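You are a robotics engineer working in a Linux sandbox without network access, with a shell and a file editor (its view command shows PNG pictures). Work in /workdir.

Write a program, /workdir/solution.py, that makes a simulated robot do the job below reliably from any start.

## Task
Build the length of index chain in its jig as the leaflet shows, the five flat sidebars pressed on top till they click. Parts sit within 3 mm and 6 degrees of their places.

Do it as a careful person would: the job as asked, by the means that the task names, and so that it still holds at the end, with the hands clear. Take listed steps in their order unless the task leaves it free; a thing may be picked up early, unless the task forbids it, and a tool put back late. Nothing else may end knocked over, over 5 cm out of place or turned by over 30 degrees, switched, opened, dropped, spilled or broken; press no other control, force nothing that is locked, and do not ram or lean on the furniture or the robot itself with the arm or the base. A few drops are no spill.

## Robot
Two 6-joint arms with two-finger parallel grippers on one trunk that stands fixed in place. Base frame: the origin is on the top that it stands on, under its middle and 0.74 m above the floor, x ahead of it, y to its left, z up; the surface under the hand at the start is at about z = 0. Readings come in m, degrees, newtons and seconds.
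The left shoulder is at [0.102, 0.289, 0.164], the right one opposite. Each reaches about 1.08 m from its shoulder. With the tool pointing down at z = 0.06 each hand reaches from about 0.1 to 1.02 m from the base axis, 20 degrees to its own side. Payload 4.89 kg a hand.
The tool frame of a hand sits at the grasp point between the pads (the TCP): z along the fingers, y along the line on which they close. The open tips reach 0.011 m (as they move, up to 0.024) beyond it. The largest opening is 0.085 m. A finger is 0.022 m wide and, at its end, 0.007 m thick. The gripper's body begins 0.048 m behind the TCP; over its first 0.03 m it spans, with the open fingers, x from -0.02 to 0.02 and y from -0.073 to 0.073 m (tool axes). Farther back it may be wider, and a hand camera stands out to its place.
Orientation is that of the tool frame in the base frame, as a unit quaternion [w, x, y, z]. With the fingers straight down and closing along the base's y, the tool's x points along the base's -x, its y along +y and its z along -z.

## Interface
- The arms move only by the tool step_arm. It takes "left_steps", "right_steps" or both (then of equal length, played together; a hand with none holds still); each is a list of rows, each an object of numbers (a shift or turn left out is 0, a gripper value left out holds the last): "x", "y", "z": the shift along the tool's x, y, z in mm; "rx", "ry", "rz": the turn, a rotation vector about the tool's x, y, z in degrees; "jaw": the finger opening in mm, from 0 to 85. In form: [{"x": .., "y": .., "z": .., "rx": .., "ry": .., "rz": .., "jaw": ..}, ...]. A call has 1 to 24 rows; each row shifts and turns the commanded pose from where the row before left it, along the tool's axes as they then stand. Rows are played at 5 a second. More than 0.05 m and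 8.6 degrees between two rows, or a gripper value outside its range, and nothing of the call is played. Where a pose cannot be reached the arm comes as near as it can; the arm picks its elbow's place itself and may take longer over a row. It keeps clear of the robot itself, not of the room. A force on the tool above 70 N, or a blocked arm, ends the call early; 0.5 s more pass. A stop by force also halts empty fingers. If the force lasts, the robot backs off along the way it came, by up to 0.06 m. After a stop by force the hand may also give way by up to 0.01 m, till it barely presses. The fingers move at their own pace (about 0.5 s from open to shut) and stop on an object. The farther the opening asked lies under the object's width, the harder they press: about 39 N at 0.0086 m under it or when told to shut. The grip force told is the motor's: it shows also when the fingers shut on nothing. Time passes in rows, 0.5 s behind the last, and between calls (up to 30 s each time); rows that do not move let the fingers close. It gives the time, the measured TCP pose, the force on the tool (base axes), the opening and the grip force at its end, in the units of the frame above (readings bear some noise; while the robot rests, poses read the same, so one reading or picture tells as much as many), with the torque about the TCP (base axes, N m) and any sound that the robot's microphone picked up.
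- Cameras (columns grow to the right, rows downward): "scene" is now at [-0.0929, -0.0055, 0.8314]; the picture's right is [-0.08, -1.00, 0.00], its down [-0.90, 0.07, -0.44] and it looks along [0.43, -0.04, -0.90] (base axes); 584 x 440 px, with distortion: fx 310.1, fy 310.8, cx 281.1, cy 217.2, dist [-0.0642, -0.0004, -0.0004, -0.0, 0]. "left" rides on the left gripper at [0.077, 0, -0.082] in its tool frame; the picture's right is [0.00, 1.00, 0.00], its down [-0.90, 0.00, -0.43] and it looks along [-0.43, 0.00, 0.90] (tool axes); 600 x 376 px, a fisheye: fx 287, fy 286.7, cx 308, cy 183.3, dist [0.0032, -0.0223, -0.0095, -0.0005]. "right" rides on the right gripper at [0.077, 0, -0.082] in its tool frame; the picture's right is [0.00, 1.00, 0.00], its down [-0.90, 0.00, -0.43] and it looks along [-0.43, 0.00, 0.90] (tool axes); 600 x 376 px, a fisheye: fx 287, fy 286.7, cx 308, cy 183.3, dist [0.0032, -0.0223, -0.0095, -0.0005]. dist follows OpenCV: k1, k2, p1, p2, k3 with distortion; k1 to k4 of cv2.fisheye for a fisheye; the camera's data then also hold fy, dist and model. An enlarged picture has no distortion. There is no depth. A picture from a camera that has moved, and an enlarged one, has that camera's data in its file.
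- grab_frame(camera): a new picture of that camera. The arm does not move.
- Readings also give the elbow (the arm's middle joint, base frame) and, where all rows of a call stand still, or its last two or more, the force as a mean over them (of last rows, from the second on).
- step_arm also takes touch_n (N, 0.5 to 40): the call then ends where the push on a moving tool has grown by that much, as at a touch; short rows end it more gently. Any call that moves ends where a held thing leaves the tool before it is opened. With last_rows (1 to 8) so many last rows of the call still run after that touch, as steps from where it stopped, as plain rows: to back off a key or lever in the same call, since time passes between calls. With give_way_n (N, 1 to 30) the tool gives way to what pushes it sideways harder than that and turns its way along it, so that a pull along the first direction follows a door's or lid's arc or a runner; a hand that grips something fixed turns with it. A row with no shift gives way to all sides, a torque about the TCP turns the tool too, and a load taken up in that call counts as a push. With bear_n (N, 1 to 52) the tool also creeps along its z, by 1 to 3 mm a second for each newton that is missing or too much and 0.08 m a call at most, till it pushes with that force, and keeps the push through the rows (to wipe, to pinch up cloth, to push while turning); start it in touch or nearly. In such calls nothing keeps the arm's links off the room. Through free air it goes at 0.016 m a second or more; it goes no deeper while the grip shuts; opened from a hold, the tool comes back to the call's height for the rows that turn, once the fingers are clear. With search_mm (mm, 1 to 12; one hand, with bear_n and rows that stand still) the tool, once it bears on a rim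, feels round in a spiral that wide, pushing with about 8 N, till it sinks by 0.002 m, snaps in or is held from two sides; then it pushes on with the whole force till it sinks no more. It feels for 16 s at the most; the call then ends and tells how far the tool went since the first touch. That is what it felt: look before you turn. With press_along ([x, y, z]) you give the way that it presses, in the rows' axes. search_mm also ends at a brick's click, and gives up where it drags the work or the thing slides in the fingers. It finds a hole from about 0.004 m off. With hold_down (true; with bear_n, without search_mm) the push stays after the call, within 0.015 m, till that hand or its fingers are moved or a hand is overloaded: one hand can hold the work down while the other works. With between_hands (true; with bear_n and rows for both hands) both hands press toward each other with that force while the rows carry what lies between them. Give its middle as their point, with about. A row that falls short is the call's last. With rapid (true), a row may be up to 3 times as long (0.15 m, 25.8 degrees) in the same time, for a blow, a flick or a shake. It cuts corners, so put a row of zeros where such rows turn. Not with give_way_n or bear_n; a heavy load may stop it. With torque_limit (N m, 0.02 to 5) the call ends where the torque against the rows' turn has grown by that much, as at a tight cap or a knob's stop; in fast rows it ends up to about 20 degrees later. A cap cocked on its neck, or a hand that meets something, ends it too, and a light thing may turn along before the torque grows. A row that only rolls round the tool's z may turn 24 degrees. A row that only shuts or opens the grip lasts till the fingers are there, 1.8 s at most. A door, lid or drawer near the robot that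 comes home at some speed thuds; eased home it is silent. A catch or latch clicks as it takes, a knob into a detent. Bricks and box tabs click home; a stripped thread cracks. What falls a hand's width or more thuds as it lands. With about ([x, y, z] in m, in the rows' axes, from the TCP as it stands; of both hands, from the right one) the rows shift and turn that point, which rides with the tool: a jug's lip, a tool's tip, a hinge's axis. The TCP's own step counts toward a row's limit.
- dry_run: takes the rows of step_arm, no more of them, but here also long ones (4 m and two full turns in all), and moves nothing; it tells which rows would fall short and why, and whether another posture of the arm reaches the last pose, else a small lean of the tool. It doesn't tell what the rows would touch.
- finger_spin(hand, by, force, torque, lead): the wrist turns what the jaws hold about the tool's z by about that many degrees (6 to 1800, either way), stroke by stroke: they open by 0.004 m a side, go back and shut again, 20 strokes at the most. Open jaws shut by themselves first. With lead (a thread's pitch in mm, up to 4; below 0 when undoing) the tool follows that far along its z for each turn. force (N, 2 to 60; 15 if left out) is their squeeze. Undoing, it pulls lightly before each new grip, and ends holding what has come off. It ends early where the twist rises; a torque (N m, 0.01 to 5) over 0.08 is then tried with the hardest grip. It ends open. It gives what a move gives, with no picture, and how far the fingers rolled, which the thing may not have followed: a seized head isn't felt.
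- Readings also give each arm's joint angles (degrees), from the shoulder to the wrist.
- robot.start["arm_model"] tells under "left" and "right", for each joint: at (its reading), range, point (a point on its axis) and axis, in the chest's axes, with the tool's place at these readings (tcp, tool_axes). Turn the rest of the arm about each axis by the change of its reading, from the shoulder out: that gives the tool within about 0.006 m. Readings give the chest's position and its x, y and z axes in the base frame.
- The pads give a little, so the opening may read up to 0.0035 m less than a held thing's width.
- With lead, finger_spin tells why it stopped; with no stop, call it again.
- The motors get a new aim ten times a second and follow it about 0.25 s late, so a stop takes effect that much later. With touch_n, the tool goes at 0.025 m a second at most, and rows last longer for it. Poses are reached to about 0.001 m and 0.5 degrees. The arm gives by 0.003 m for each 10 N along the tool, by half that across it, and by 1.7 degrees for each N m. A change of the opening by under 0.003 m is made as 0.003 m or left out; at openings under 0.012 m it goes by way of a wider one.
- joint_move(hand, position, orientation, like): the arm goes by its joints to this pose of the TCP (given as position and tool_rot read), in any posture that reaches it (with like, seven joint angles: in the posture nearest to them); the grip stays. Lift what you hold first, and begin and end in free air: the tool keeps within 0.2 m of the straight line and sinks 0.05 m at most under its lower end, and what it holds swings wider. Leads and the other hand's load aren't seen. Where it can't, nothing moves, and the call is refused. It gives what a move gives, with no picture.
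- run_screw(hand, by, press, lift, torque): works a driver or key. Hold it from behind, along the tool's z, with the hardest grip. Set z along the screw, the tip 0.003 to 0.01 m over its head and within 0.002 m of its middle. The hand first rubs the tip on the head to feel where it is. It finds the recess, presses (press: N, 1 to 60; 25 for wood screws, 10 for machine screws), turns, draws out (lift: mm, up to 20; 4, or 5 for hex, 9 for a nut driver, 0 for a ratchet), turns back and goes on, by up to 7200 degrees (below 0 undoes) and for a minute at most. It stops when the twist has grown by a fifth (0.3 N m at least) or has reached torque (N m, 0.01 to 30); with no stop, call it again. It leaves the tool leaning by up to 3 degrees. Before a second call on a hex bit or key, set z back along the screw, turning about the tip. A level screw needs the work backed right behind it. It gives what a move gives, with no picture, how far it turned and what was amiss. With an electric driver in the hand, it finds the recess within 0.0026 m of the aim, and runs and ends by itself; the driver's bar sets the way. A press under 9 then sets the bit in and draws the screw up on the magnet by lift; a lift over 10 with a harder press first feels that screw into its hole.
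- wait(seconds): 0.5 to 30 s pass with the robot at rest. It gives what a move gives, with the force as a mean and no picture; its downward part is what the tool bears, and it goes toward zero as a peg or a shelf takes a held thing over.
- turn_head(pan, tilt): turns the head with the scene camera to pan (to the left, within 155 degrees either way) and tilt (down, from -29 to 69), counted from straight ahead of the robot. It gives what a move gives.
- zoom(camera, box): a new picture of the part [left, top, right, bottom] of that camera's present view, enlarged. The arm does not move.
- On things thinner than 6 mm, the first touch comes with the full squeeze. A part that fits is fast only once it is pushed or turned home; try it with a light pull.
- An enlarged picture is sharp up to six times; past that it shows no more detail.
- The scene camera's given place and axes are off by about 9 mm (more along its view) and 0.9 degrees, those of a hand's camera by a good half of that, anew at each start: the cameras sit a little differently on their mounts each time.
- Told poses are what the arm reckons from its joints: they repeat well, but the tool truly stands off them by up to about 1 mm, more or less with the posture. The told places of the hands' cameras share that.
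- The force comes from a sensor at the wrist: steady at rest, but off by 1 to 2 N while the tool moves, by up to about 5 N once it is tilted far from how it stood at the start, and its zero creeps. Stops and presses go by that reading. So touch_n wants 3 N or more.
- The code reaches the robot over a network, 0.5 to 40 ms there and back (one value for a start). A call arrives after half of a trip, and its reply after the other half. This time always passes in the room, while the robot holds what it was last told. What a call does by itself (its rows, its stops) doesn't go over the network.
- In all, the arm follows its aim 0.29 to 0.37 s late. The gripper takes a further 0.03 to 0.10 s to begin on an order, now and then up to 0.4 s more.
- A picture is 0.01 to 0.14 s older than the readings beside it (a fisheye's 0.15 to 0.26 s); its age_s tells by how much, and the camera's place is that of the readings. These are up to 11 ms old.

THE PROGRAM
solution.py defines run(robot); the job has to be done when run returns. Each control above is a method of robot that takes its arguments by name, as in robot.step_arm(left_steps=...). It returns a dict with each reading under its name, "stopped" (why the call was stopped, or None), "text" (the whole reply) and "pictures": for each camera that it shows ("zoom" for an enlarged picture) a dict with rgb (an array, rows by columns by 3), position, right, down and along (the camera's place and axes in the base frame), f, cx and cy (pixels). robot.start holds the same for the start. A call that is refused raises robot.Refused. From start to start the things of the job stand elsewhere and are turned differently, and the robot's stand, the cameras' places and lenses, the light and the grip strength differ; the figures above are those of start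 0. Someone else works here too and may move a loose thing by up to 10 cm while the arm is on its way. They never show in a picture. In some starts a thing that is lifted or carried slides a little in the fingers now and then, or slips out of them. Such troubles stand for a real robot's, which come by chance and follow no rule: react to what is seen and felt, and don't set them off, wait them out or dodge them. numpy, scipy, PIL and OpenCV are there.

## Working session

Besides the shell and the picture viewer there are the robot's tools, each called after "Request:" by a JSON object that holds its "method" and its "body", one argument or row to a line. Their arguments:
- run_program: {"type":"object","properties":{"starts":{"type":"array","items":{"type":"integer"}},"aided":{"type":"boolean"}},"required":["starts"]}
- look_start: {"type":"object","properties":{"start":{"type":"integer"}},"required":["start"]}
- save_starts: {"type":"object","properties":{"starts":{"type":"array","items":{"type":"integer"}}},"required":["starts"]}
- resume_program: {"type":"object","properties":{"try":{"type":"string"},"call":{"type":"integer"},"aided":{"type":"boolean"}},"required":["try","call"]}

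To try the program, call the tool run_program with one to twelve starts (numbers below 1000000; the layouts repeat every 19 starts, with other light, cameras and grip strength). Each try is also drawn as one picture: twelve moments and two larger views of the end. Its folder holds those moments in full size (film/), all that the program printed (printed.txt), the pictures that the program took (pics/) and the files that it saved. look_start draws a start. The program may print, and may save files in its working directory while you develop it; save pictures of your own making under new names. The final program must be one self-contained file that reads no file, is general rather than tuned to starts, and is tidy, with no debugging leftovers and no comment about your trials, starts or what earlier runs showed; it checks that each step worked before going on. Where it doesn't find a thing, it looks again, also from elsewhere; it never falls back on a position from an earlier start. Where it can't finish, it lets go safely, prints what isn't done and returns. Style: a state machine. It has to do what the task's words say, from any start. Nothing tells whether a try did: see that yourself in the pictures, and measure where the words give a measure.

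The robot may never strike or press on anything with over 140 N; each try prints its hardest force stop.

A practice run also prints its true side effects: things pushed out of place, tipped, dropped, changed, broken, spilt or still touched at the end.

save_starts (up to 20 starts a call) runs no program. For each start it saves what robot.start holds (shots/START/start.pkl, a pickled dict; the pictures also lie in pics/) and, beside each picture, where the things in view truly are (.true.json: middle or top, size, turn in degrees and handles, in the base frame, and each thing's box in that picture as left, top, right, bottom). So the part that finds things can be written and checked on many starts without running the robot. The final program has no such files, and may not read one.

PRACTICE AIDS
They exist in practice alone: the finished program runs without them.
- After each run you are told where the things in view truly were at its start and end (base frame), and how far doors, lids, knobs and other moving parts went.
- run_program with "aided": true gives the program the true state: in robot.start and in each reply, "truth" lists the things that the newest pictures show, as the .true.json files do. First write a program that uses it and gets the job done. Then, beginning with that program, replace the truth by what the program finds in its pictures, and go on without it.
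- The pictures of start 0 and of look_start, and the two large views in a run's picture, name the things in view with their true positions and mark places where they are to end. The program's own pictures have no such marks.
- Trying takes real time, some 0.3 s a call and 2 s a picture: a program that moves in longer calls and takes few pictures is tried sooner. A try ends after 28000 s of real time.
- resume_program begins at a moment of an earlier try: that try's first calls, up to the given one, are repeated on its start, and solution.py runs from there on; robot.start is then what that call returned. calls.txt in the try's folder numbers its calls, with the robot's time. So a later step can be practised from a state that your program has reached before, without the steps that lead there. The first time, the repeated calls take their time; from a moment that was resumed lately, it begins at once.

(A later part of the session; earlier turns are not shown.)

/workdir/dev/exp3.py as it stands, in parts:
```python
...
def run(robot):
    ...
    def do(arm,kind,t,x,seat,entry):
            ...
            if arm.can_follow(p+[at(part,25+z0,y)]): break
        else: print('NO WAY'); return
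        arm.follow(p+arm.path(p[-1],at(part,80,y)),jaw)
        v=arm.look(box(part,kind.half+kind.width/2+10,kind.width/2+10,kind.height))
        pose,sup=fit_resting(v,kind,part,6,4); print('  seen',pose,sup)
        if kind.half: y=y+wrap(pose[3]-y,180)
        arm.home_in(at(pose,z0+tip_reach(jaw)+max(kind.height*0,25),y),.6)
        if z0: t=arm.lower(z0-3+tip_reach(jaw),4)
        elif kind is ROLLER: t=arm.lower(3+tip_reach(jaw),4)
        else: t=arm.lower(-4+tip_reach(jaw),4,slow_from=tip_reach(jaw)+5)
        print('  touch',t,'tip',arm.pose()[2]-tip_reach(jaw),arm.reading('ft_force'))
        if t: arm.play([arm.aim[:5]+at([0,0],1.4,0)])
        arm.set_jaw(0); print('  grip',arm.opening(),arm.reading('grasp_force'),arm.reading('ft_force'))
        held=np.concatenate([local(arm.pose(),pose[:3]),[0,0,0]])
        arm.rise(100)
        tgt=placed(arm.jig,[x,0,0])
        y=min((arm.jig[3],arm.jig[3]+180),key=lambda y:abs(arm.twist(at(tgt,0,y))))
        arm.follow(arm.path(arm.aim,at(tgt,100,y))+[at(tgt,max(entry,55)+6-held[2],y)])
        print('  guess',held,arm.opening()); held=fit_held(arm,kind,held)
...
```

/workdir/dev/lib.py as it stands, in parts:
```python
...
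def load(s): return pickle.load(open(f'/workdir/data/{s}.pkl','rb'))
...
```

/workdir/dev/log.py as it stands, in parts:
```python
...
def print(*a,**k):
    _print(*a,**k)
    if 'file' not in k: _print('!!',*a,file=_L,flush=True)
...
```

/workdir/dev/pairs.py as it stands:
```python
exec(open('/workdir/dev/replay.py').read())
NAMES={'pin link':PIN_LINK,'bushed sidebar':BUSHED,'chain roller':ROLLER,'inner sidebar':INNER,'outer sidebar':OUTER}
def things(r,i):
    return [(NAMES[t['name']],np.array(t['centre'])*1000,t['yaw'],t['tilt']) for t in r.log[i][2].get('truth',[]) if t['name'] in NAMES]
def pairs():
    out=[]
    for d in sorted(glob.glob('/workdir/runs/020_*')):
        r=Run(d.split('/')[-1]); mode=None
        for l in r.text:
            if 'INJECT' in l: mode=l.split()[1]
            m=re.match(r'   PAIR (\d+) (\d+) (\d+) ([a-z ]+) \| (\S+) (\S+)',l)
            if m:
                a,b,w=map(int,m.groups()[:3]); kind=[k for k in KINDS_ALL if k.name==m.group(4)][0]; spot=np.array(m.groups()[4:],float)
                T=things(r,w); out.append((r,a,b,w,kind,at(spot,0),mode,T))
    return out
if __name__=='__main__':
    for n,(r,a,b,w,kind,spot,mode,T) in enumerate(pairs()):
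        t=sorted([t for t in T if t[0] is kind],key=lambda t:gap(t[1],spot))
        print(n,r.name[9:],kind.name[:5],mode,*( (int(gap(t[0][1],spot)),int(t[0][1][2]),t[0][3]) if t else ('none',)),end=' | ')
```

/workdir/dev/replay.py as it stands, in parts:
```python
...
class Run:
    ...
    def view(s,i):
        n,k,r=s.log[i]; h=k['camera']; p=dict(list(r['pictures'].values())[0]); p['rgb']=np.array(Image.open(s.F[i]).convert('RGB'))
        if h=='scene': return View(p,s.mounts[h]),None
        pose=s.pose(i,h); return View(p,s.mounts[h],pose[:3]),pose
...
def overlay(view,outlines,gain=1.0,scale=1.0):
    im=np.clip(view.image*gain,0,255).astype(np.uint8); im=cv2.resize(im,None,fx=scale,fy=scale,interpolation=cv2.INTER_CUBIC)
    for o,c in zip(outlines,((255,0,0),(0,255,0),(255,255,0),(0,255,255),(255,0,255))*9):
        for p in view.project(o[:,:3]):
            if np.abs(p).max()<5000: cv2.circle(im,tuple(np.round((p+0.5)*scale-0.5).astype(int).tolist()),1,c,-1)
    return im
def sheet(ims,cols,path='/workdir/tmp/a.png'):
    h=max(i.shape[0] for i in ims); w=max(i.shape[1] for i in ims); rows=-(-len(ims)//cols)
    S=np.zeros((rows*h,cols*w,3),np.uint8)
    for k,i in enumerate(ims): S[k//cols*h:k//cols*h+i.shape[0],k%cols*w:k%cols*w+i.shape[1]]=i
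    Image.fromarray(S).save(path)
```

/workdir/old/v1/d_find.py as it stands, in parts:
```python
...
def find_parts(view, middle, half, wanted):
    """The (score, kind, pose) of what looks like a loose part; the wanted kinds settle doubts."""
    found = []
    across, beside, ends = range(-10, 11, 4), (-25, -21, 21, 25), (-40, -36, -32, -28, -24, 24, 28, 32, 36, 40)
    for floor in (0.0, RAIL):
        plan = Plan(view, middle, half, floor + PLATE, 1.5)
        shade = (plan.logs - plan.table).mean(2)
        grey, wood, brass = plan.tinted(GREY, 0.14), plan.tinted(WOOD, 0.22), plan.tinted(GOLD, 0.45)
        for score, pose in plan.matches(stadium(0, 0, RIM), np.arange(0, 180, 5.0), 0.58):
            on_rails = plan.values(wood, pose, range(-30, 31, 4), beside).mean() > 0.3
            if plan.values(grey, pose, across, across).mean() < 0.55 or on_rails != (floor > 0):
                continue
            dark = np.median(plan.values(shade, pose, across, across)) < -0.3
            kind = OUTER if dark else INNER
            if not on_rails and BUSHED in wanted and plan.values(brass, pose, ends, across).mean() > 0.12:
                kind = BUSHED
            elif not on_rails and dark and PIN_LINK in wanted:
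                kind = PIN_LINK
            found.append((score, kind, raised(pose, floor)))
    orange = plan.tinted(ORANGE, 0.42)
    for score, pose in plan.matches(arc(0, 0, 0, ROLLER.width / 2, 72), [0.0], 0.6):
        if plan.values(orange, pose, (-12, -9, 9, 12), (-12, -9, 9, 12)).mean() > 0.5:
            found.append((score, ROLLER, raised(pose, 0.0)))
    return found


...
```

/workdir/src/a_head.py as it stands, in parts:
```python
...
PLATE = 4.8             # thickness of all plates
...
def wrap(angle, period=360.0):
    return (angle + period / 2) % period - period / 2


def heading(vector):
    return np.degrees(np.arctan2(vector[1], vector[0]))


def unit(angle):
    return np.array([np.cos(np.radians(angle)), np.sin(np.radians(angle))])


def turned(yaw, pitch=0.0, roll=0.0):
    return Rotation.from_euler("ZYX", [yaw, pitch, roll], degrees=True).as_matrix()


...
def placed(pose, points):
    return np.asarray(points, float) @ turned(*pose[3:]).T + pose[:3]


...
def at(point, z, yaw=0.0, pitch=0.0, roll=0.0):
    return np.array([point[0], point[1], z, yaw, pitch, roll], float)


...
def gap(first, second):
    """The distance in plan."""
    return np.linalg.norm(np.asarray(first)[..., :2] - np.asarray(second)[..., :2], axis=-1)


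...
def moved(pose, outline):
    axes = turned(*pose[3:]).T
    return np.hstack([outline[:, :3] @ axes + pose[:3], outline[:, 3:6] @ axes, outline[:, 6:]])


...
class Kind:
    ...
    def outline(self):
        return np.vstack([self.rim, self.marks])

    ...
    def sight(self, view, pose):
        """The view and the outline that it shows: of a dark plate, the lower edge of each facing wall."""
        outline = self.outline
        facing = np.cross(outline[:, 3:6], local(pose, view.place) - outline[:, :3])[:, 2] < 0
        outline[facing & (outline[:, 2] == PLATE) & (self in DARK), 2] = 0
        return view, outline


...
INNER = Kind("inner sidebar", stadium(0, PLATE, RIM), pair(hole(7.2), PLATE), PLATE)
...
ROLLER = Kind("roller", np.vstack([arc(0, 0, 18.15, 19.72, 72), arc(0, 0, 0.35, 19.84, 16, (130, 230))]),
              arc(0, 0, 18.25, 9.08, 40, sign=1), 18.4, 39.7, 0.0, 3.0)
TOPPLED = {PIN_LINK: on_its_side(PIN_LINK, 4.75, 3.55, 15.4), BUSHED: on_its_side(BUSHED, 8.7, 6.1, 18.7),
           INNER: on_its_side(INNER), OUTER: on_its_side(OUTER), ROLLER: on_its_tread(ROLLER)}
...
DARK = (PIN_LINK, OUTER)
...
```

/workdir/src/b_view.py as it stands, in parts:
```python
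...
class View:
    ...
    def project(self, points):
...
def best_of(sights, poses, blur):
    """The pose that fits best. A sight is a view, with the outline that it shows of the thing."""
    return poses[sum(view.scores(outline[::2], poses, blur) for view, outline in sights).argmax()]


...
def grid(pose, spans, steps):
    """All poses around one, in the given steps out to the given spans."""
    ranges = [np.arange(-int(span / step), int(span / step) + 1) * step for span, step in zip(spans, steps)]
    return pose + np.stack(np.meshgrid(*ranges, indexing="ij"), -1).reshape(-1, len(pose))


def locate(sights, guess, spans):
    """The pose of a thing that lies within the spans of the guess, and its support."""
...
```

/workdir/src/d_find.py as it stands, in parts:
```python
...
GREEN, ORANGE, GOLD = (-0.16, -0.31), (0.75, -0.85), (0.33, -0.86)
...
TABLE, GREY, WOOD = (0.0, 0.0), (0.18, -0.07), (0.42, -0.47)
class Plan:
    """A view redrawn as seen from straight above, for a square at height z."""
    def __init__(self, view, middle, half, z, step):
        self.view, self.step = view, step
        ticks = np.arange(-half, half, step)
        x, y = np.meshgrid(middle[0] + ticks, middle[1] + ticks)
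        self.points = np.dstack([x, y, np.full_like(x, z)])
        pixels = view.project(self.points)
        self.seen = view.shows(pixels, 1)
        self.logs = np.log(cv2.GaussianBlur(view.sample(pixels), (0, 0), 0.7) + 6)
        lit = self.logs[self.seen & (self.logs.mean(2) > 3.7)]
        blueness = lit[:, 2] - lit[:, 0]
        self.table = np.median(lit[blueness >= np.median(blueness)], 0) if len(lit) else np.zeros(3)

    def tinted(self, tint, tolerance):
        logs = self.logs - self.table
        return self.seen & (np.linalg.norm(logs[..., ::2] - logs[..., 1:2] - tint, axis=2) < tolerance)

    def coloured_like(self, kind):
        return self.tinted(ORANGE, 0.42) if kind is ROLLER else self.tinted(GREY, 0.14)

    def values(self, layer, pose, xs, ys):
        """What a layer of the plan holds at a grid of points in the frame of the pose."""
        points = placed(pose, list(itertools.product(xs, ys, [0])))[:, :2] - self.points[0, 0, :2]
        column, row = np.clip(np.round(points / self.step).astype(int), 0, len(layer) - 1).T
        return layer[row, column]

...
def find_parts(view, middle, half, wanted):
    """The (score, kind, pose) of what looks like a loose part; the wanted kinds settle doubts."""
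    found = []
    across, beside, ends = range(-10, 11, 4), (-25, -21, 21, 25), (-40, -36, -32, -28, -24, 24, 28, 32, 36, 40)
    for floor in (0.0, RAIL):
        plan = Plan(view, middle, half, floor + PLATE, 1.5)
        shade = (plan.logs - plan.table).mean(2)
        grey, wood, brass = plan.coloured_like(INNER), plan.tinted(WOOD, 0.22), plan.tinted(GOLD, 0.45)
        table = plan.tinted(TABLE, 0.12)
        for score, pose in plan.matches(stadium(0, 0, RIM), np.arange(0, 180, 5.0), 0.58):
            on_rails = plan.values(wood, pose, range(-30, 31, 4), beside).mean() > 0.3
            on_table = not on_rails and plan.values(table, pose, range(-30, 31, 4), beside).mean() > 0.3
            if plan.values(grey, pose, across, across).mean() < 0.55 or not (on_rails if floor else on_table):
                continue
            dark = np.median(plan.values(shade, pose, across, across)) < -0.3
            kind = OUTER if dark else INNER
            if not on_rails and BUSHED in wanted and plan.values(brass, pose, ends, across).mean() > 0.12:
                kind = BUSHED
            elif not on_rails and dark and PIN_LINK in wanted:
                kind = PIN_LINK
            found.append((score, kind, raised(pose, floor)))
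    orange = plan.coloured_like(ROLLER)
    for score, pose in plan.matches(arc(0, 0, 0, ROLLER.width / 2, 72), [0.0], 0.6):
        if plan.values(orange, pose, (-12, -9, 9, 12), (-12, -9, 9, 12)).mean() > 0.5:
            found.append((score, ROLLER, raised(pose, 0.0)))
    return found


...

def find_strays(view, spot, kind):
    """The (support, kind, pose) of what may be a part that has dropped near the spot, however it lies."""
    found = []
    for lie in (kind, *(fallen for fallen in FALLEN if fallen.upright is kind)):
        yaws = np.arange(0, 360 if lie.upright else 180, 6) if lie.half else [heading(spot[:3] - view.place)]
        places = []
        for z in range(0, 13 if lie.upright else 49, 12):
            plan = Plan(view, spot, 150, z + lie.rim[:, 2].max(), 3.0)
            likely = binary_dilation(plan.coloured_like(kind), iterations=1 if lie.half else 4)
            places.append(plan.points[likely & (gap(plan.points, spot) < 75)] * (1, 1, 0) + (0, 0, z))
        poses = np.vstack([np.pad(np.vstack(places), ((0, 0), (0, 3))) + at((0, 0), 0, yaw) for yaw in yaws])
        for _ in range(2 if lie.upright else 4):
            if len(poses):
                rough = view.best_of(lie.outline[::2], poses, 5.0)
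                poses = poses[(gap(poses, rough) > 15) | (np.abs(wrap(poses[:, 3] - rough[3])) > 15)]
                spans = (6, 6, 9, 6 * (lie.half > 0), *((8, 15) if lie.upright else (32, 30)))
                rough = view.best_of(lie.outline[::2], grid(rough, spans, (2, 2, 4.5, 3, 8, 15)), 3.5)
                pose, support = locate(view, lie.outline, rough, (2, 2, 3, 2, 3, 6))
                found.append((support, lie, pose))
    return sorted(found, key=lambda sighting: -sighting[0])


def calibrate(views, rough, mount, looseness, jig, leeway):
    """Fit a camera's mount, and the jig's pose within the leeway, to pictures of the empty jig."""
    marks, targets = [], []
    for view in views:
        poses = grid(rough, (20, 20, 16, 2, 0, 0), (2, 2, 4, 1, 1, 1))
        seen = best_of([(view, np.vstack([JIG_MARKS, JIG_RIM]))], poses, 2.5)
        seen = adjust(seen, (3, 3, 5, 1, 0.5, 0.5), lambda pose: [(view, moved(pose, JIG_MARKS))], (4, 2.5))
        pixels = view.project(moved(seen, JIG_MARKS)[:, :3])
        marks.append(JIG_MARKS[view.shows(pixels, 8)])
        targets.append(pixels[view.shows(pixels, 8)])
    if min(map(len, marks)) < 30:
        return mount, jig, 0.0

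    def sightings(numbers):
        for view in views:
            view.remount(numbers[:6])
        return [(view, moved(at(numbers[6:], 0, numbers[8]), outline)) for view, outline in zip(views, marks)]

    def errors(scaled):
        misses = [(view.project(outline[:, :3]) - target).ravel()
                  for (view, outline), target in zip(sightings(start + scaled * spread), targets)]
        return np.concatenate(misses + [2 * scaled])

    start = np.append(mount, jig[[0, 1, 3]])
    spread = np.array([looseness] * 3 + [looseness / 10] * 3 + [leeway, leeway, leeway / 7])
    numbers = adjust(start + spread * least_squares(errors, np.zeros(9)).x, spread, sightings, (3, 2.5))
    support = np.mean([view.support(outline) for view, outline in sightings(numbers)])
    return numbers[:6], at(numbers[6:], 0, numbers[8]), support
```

```bash
cd /workdir && python3 - <<'E'
def sub(path, old, new):
    s=open(path).read(); assert s.count(old)==1,(path,old); open(path,'w').write(s.replace(old,new))
D='src/d_find.py'
s=open(D).read()
a=s.index('def find_strays'); b=s.index('def calibrate')
s=s[:a]+'''def find_strays(views, spot, kind):
    """The (support, kind, pose) of what may be a part that has dropped near the spot, however it lies."""
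    found = []
    for lie in (kind, TOPPLED[kind]):
        facing = heading(spot[:3] - np.mean([view.place for view in views], 0))
        yaws = np.arange(0, 360 if lie.upright else 180, 6) if lie.half else [facing]
        places = []
        for z in range(0, 25 if lie.upright else 49, 8):
            plans = [Plan(view, spot, 150, z + lie.rim[:, 2].max(), 3.0) for view in views]
            likely = [binary_dilation(plan.coloured_like(kind), iterations=2 if lie.half else 4) for plan in plans]
            points = plans[0].points[np.all(likely, 0)]
            places += [at(point, z) for point in points[gap(points, spot) < 95]]
        if not places:
            continue
        poses = np.vstack([np.array(places) + at((0, 0), 0, yaw) for yaw in yaws])
        scores = sum(view.scores(lie.outline[::2], poses, 5.0) for view in views)
        for _ in range(5):
            rough = poses[scores.argmax()]
            scores[(gap(poses, rough) < 15) & (np.abs(wrap(poses[:, 3] - rough[3])) < 15)] = 0
            spans = (4, 4, 8, 6 * (lie.half > 0), *((16, 20) if lie.upright else (32, 30)))
            sights = [lie.sight(view, rough) for view in views]
            rough = best_of(sights, grid(rough, spans, (2, 2, 4, 3, 8, 10)), 3.5)
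            pose, support = locate([lie.sight(view, rough) for view in views], rough, (2, 2, 3, 2, 3, 6))
            found.append((support, lie, pose))
    return sorted(found, key=lambda sighting: -sighting[0])


'''+s[b:]
open(D,'w').write(s)
sub(D,'''        return self.tinted(ORANGE, 0.42) if kind is ROLLER else self.tinted(GREY, 0.14)''','''        return self.tinted(ORANGE, 0.42) if kind is ROLLER else self.tinted(GREY, 0.14)''')
E
cat > dev/evalpairs.py <<'E'
import sys
exec(open('/workdir/dev/pairs.py').read().replace("__name__=='__main__'","0"))
from multiprocessing import Pool
P=pairs()
def centre(lie,pose): return placed(pose,(0,0,lie.height/2 if not(lie.upright and lie.half>10 and not lie.upright.flat) else 15))
def job(n):
    cv2.setNumThreads(1)
    r,a,b,w,kind,spot,mode,T=P[n]
    t=sorted([t for t in T if t[0] is kind],key=lambda t:gap(t[1],spot))
    if not t: return n,None
    t0=time.time(); F=find_strays([r.view(a)[0],r.view(b)[0]],spot,kind); dt=time.time()-t0
    out=[]
    for s,lie,pose in F:
        c=centre(lie,pose); d=[np.linalg.norm(c-x[1]) for x in T]; j=int(np.argmin(d)); x=T[j]
        top=60<x[3]<125; ok=d[j]<(22 if top else 5) and top==bool(lie.upright) and (not kind.half or abs(wrap(pose[3]-x[2],180))<8)
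        tilt=np.degrees(np.arccos(turned(*pose[3:])[2,2]))
        out.append((round(float(s),2),'T' if lie.upright else 'U',('me' if x is t[0] else 'same' if x[0] is kind else 'other') if ok else 'FALSE',pose,round(d[j],1),round(tilt)))
    return n,(kind.name[:5],int(gap(t[0][1],spot)),t[0][3],dt,out)
if __name__=='__main__':
    ns=[int(x) for x in sys.argv[1:]] or range(len(P))
    with Pool(2) as p: R=dict(p.map(job,ns,1))
    pickle.dump(R,open('/workdir/tmp/evalpairs.pkl','wb'))
    for n,v in R.items():
        if v is None: continue
        k,g,tilt,dt,out=v
        me=[o for o in out if o[2]=='me']; fa=[o for o in out if o[2]=='FALSE']
        best=me[0][0] if me else 0; f=fa[0][0] if fa else 0
        if best<0.8 or f>best-0.2 or len(ns)<20: print(n,k,'gap',g,'tilt',tilt,f'{dt:.0f}s me',(me[0][0],me[0][1],float(me[0][4]),me[0][5]) if me else None,'false',(fa[0][0],fa[0][1],float(fa[0][4]),fa[0][5]) if fa else None)
    print('mean time',np.mean([v[3] for v in R.values() if v]))
E
OMP_NUM_THREADS=1 OPENBLAS_NUM_THREADS=1 timeout 570 python3 dev/evalpairs.py 0 1 2 5 11 14 21 26 46 48 58 60 67 69 72 75 96 106
```

```text
0 pin l gap 40 tilt 0 15s me (0.97, 'U', 1.5, 0) false (0.4, 'U', 26.1, 5)
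1 bushe gap 58 tilt 13 18s me (0.84, 'U', 0.8, 12) false (0.45, 'T', 22.4, 10)
2 bushe gap 45 tilt 109 17s me (0.56, 'T', 8.3, 18) false (0.42, 'T', 24.7, 15)
5 rolle gap 84 tilt 90 9s me (0.98, 'T', 2.5, 8) false (0.34, 'U', 2.6, 43)
11 inner gap 20 tilt 16 16s me (0.99, 'U', 1.0, 16) false (0.49, 'T', 24.3, 17)
14 outer gap 30 tilt 0 18s me None false (0.64, 'T', 17.8, 25)
21 rolle gap 71 tilt 9 10s me (0.98, 'U', 0.7, 9) false (0.54, 'T', 3.3, 22)
26 inner gap 26 tilt 173 17s me (0.87, 'U', 1.0, 8) false (0.47, 'U', 16.0, 2)
46 bushe gap 58 tilt 109 18s me (0.83, 'T', 9.5, 0) false (0.46, 'U', 4.9, 2)
48 bushe gap 79 tilt 109 20s me (0.35, 'T', 13.6, 16) false (0.49, 'U', 5.4, 7)
58 outer gap 56 tilt 15 19s me None false (0.54, 'T', 17.3, 25)
60 pin l gap 49 tilt 98 15s me (0.81, 'T', 17.5, 7) false (0.46, 'U', 6.1, 14)
67 rolle gap 53 tilt 90 8s me (0.95, 'T', 0.8, 5) false (0.43, 'U', 28.4, 26)
69 inner gap 39 tilt 115 15s me None false (0.44, 'U', 5.5, 38)
72 outer gap 13 tilt 17 16s me (0.88, 'U', 0.7, 18) false (0.52, 'T', 18.7, 23)
75 bushe gap 78 tilt 109 16s me (0.79, 'T', 10.4, 10) false (0.35, 'U', 68.9, 8)
96 outer gap 45 tilt 19 17s me None false (0.55, 'U', 9.9, 52)
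106 inner gap 20 tilt 11 14s me (1.0, 'U', 1.3, 10) false (0.75, 'U', 6.5, 12)
mean time 15.407025191518995
```

```bash
cd /workdir && cat > dev/showpairs.py <<'E'
import sys
exec(open('/workdir/dev/pairs.py').read().replace("__name__=='__main__'","0"))
P=pairs(); R=pickle.load(open('/workdir/tmp/evalpairs.pkl','rb')); ims=[]
for n in map(int,sys.argv[1:]):
    r,a,b,w,kind,spot,mode,T=P[n]
    t=sorted([t for t in T if t[0] is kind],key=lambda t:gap(t[1],spot))[0]
    for i in (a,b):
        v=r.view(i)[0]; out=R[n][4]; o=([o for o in out if o[2]=='me']+out)[0]
        lie=TOPPLED[kind] if o[1]=='T' else kind
        im=overlay(v,[moved(o[3],lie.outline)],1.3,1.0)
        c=np.round(v.project(t[1])).astype(int); im=np.pad(im,((130,130),(130,130),(0,0)))
        c=np.clip(c,0,v.size); ims.append(im[c[1]:c[1]+260,c[0]:c[0]+260])
sheet(ims,6)
E
python3 dev/showpairs.py 14 58 96 2 48 69
```

```text
(no output)
```

View /workdir/tmp/a.png

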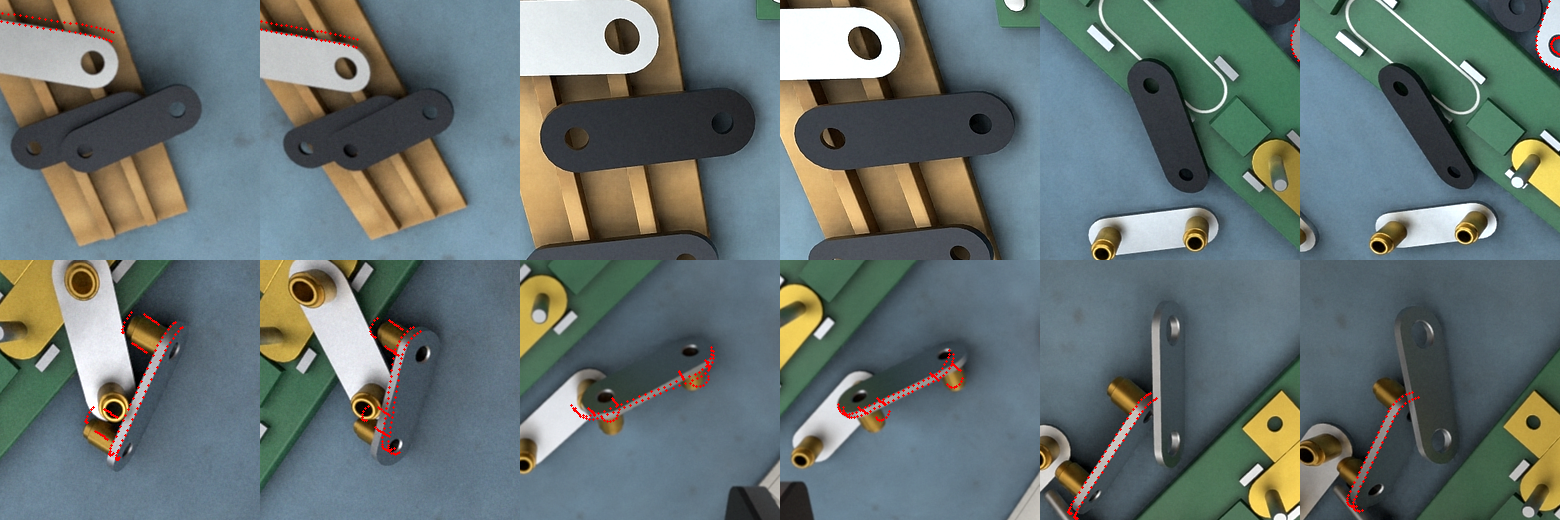

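```bash
cd /workdir && cat > tmp/u2.py <<'E'
exec(open('/workdir/dev/pairs.py').read().replace("__name__=='__main__'","0"))
P=pairs()
for n,(r,a,b,w,kind,spot,mode,T) in enumerate(P):
    t=sorted([t for t in T if t[0] is kind],key=lambda t:gap(t[1],spot))
    if not t or kind is ROLLER or (kind not in DARK and t[0][3] in (0,180)): continue
    t=t[0]; o=[]
    for i in (a,b):
        v=r.view(i)[0]; z=t[1][2]+2.4 if kind.flat else (t[1][2]-kind.height/2+PLATE if t[3]<45 else 28)
        pl=Plan(v,spot,150,z,3.0); L=pl.logs-pl.table
        val=np.median(pl.values(L,at(t[1],0,t[2]),range(-10,11,4),range(-6,7,4)),0)
        o.append(np.array([val[0]-val[1],val[2]-val[1],val.mean()]))
    print(n,kind.name[:5],t[3],*o,end=' | ')
E
python3 tmp/u2.py
```

```text
0 pin l 0 [ 0.15 -0.03 -0.79] [ 0.15 -0.02 -0.61] | 1 bushe 13 [ 0.19 -0.1   0.52] [ 0.18 -0.1   0.79] | 2 bushe 109 [ 0.32 -0.31 -0.03] [ 0.34 -0.37 -0.25] | 11 inner 16 [ 0.19 -0.11 -0.11] [ 0.17 -0.09  0.15] | 13 outer 0 [ 0.17 -0.02 -0.73] [ 0.16 -0.02 -0.67] | 14 outer 0 [ 0.16 -0.02 -0.65] [ 0.16 -0.02 -0.8 ] | 15 pin l 0 [ 0.18 -0.02 -1.2 ] [ 0.15 -0.02 -0.91] | 16 bushe 11 [ 0.18 -0.11  0.25] [ 0.19 -0.11  0.22] | 26 inner 173 [ 0.19 -0.11  0.02] [ 0.17 -0.09  0.51] | 28 outer 0 [ 0.14 -0.01 -0.62] [ 0.15 -0.02 -0.84] | 29 outer 0 [ 0.15 -0.02 -0.66] [ 0.15 -0.02 -0.87] | 30 pin l 0 [ 0.18 -0.04 -1.03] [ 0.25 -0.08 -1.52] | 45 pin l 0 [ 0.15 -0.02 -0.88] [ 0.14 -0.01 -0.77] | 46 bushe 109 [ 0.01 -0.02 -0.08] [ 0.03 -0.02 -0.15] | 48 bushe 109 [ 0.04 -0.02 -0.21] [ 0.07 -0.03 -0.2 ] | 58 outer 15 [ 0.15 -0.03 -0.92] [ 0.15 -0.01 -0.75] | 59 outer 0 [ 0.15 -0.02 -0.83] [ 0.15 -0.02 -0.74] | 60 pin l 98 [ 0.02 -0.01 -0.58] [ 0.01 -0.01 -0.52] | 62 bushe 109 [ 0.05 -0.03 -0.51] [ 0.01 -0.01 -0.37] | 69 inner 115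 [ 0.01 -0.01 -0.41] [ 0.07 -0.11 -0.49] | 72 outer 17 [ 0.19 -0.04 -1.13] [ 0.15 -0.01 -0.79] | 73 outer 0 [ 0.15 -0.01 -0.68] [ 0.14 -0.01 -0.59] | 74 pin l 0 [ 0.14 -0.01 -0.59] [ 0.12 -0.01 -0.77] | 75 bushe 109 [-0.02 -0.11 -0.86] [ 0.   -0.01 -0.62] | 76 bushe 109 [ 0.05 -0.03 -0.27] [ 0.07 -0.03 -0.39] | 82 pin l 0 [ 0.13 -0.01 -0.74] [ 0.13 -0.02 -0.72] | 95 outer 0 [ 0.17 -0.03 -1.24] [ 0.15 -0.01 -0.81] | 96 outer 19 [ 0.15 -0.04 -0.83] [ 0.15 -0.04 -0.88] | 99 bushe 1 [ 0.19 -0.1   0.46] [ 0.18 -0.1   0.57] | 106 inner 11 [ 0.18 -0.09  0.74] [ 0.18 -0.09  0.55] | 109 outer 0 [ 0.17 -0.01 -0.81] [ 0.17 -0.01 -0.68] | 110 outer 0 [ 0.15 -0.   -0.63] [ 0.15 -0.01 -0.56] | 
```

```bash
cd /workdir && python3 - <<'E'
def sub(path, old, new):
    s=open(path).read(); assert s.count(old)==1,(path,old); open(path,'w').write(s.replace(old,new))
D='src/d_find.py'
s=open(D).read()
a=s.index('def find_strays'); b=s.index('def calibrate')
s=s[:a]+'''def stray_guesses(views, spot, lie):
    """The rough poses near the spot at which both the colours and the edges speak for a part that lies so."""
    facing = heading(spot[:3] - np.mean([view.place for view in views], 0))
    yaws = np.arange(0, 360 if lie.upright else 180, 6) if lie.half else [facing]
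    pitches = (0,) if lie.upright else (-16, 0, 16)
    poses = []
    for z in range(0, 25 if lie.upright else 49, 8):
        plans = [Plan(view, spot, 150, z + lie.rim[:, 2].max(), 3.0) for view in views]
        likely = np.all([binary_dilation(plan.coloured_like(lie.upright or lie), iterations=2 if lie.half else 4)
                         for plan in plans], 0)
        near = gap(plans[0].points, spot) < 95
        for yaw in yaws:
            end = np.round(0.7 * lie.half * unit(yaw) / plans[0].step).astype(int)
            points = plans[0].points[near & likely & np.roll(likely, end, (1, 0)) & np.roll(likely, -end, (1, 0))]
            poses += [np.pad(points[:, :2], ((0, 0), (0, 4))) + at((0, 0), z, yaw, pitch) for pitch in pitches]
    poses = np.vstack(poses)
    if not len(poses):
        return poses
    poses = poses[np.argsort(-sum(view.scores(lie.outline[::2], poses, 5.0) for view in views))[:3000]]
    alike = np.abs(wrap(poses[:, None, 3] - poses[:, 3], 360 if lie.upright else 180)) < 15
    return poses[(alike & (gap(poses[:, None], poses) < 8)).argmax(1) == np.arange(len(poses))][:6]


def find_strays(views, spot, kind):
    """The (support, kind, pose) of what may be a part that has dropped near the spot, however it lies."""
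    found = []
    for lie in (kind, TOPPLED[kind]):
        for rough in stray_guesses(views, spot, lie):
            spans = (4, 4, 8, 6 * (lie.half > 0), *((16, 20) if lie.upright else (16, 30)))
            rough = best_of([lie.sight(view, rough) for view in views], grid(rough, spans, (2, 2, 4, 3, 8, 10)), 3.5)
            pose, support = locate([lie.sight(view, rough) for view in views], rough, (2, 2, 3, 2, 3, 6))
            found.append((support, lie, pose))
    return sorted(found, key=lambda sighting: -sighting[0])


'''+s[b:]
open(D,'w').write(s)
sub(D,'''        return self.tinted(ORANGE, 0.42) if kind is ROLLER else self.tinted(GREY, 0.14)''','''        if kind is ROLLER:
            return self.tinted(ORANGE, 0.42)
        return self.tinted(GREY, 0.14) & ((self.shade < -0.3) == (kind in DARK))''')
sub(D,'''        self.table = np.median(lit[blueness >= np.median(blueness)], 0) if len(lit) else np.zeros(3)
''','''        self.table = np.median(lit[blueness >= np.median(blueness)], 0) if len(lit) else np.zeros(3)
        self.shade = (self.logs - self.table).mean(2)
''')
sub(D,'''        shade = (plan.logs - plan.table).mean(2)
        grey, wood, brass = plan.coloured_like(INNER), plan.tinted(WOOD, 0.22), plan.tinted(GOLD, 0.45)''','''        grey, wood, brass = plan.tinted(GREY, 0.14), plan.tinted(WOOD, 0.22), plan.tinted(GOLD, 0.45)''')
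sub(D,'plan.values(shade, pose, across, across)','plan.values(plan.shade, pose, across, across)')
E
OMP_NUM_THREADS=1 OPENBLAS_NUM_THREADS=1 timeout 570 python3 dev/evalpairs.py
```

```text
2 bushe gap 45 tilt 109 14s me (0.56, 'T', 8.3, 18) false (0.45, 'T', 17.4, 25)
14 outer gap 30 tilt 0 13s me None false (0.49, 'T', 71.9, 9)
16 bushe gap 39 tilt 11 11s me (0.68, 'U', 0.7, 11) false (0.4, 'T', 25.9, 24)
17 bushe gap 3 tilt 0 7s me (0.69, 'U', 1.6, 1) false (0.5, 'T', 10.5, 29)
18 bushe gap 7 tilt 0 7s me (0.67, 'U', 2.2, 1) false (0.44, 'T', 39.6, 24)
25 inner gap 42 tilt 180 5s me (0.56, 'U', 1.2, 4) false (0.41, 'T', 13.2, 27)
28 outer gap 6 tilt 0 12s me (0.93, 'U', 0.5, 2) false (0.79, 'T', 92.8, 9)
32 bushe gap 113 tilt 0 13s me None false (0.44, 'T', 16.7, 22)
47 bushe gap 25 tilt 0 15s me (0.74, 'U', 1.7, 1) false (0.5, 'U', 22.1, 10)
48 bushe gap 79 tilt 109 13s me (0.35, 'T', 13.6, 16) false (0.4, 'T', 16.4, 20)
65 rolle gap 115 tilt 0 8s me None false (0.43, 'T', 145.0, 14)
69 inner gap 39 tilt 115 11s me None false (0.46, 'U', 38.6, 10)
73 outer gap 3 tilt 0 11s me (0.67, 'U', 1.6, 15) false (0.54, 'T', 14.6, 30)
75 bushe gap 78 tilt 109 10s me (0.6, 'T', 11.2, 4) false (0.33, 'T', 92.3, 24)
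76 bushe gap 12 tilt 109 18s me (0.45, 'T', 15.3, 21) false (0.3, 'T', 86.4, 3)
77 rolle gap 102 tilt 0 10s me (0.53, 'U', 3.5, 17) false (0.42, 'U', 101.9, 25)
83 bushe gap 11 tilt 0 12s me (0.79, 'U', 1.0, 0) false (0.47, 'T', 15.5, 18)
84 bushe gap 10 tilt 0 25s me (0.79, 'U', 1.0, 0) false (0.52, 'T', 15.5, 30)
109 outer gap 0 tilt 0 12s me (0.87, 'U', 1.5, 2) false (0.74, 'T', 18.2, 18)
mean time 9.259927424730039
```

```bash
cd /workdir && python3 dev/showpairs.py 17 25 73 75 76 16 46 62 60
```

```text
(no output)
```

View /workdir/tmp/a.png

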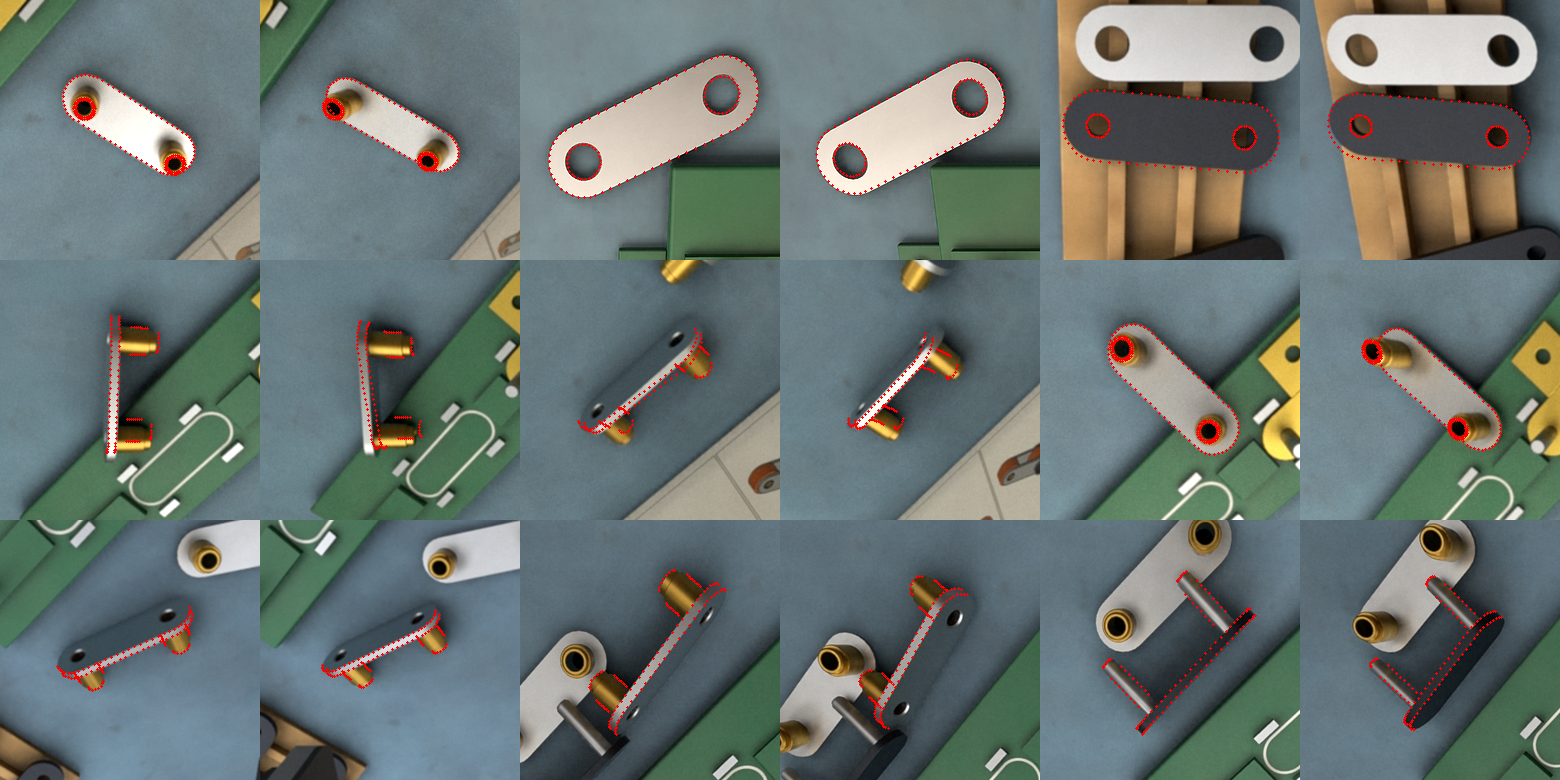

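```bash
cd /workdir && python3 - <<'E'
D='src/d_find.py'
s=open(D).read()
a=s.index('def find_strays'); b=s.index('def calibrate')
s=s[:a]+'''def find_strays(views, spot, kind):
    """The (support, kind, pose) of what may be a part that has dropped near the spot, however it lies."""
    found = []
    for lie in (kind, TOPPLED[kind]):
        for guess, tilt in itertools.product(stray_guesses(views, spot, lie), (0, 1)):
            free = np.array([1, 1, 1, lie.half > 0, tilt, tilt])
            pose = guess * (1, 1, 1, 1, tilt, 0)
            poses = grid(pose, free * (6, 6, 8, 6, 16, 30), (2, 2, 4, 3, 8, 10))
            pose = best_of([lie.sight(view, pose) for view in views], poses, 3.5)
            pose = locate([lie.sight(view, pose) for view in views], pose, free * (2, 2, 3, 2, 3, 6))[0]
            support = np.mean([locate([lie.sight(view, pose)], pose, (1, 1, 0, 0, 0, 0))[1] for view in views])
            found.append((support - 0.05 * tilt, lie, pose))
    return sorted(found, key=lambda sighting: -sighting[0])


'''+s[b:]
open(D,'w').write(s)
E
sed -i 's/if best<0.8 or f>best-0.2 or len(ns)<20/if best<0.75 or f>best-0.2 or len(ns)<20 or (me and abs(me[0][5]-min(tilt,180-tilt))>4 and me[0][1]=="U")/' dev/evalpairs.py
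OMP_NUM_THREADS=1 OPENBLAS_NUM_THREADS=1 python3 dev/evalpairs.py > tmp/ev.txt 2>&1; cat tmp/ev.txt
```

```text
Still running in the background as job /tmp/bash_jobs.1000/c3bf588b49e8 (pid 5775).
```

```bash
cd /workdir; cat /tmp/bash_jobs.1000/c3bf588b49e8/rc 2>/dev/null; for i in $(seq 1 55); do [ -f /tmp/bash_jobs.1000/c3bf588b49e8/rc ] && break; sleep 10; done; cat tmp/ev.txt
```

```text
14 outer gap 30 tilt 0 26s me None false (0.54, 'U', 13.4, 0)
16 bushe gap 39 tilt 11 28s me (0.62, 'U', 0.7, 11) false (0.37, 'T', 29.8, 0)
25 inner gap 42 tilt 180 12s me (0.65, 'U', 0.5, 0) false (0.38, 'T', 10.6, 38)
32 bushe gap 113 tilt 0 29s me None false (0.42, 'T', 14.2, 26)
48 bushe gap 79 tilt 109 30s me (0.4, 'T', 8.3, 0) false (0.36, 'U', 40.9, 0)
65 rolle gap 115 tilt 0 21s me None false (0.41, 'T', 146.0, 26)
69 inner gap 39 tilt 115 28s me None false (0.42, 'U', 38.6, 10)
75 bushe gap 78 tilt 109 30s me (0.56, 'T', 10.4, 0) false (0.31, 'T', 92.4, 0)
109 outer gap 0 tilt 0 29s me (0.92, 'U', 1.4, 0) false (0.76, 'T', 19.3, 0)
mean time 21.562078978501113
```

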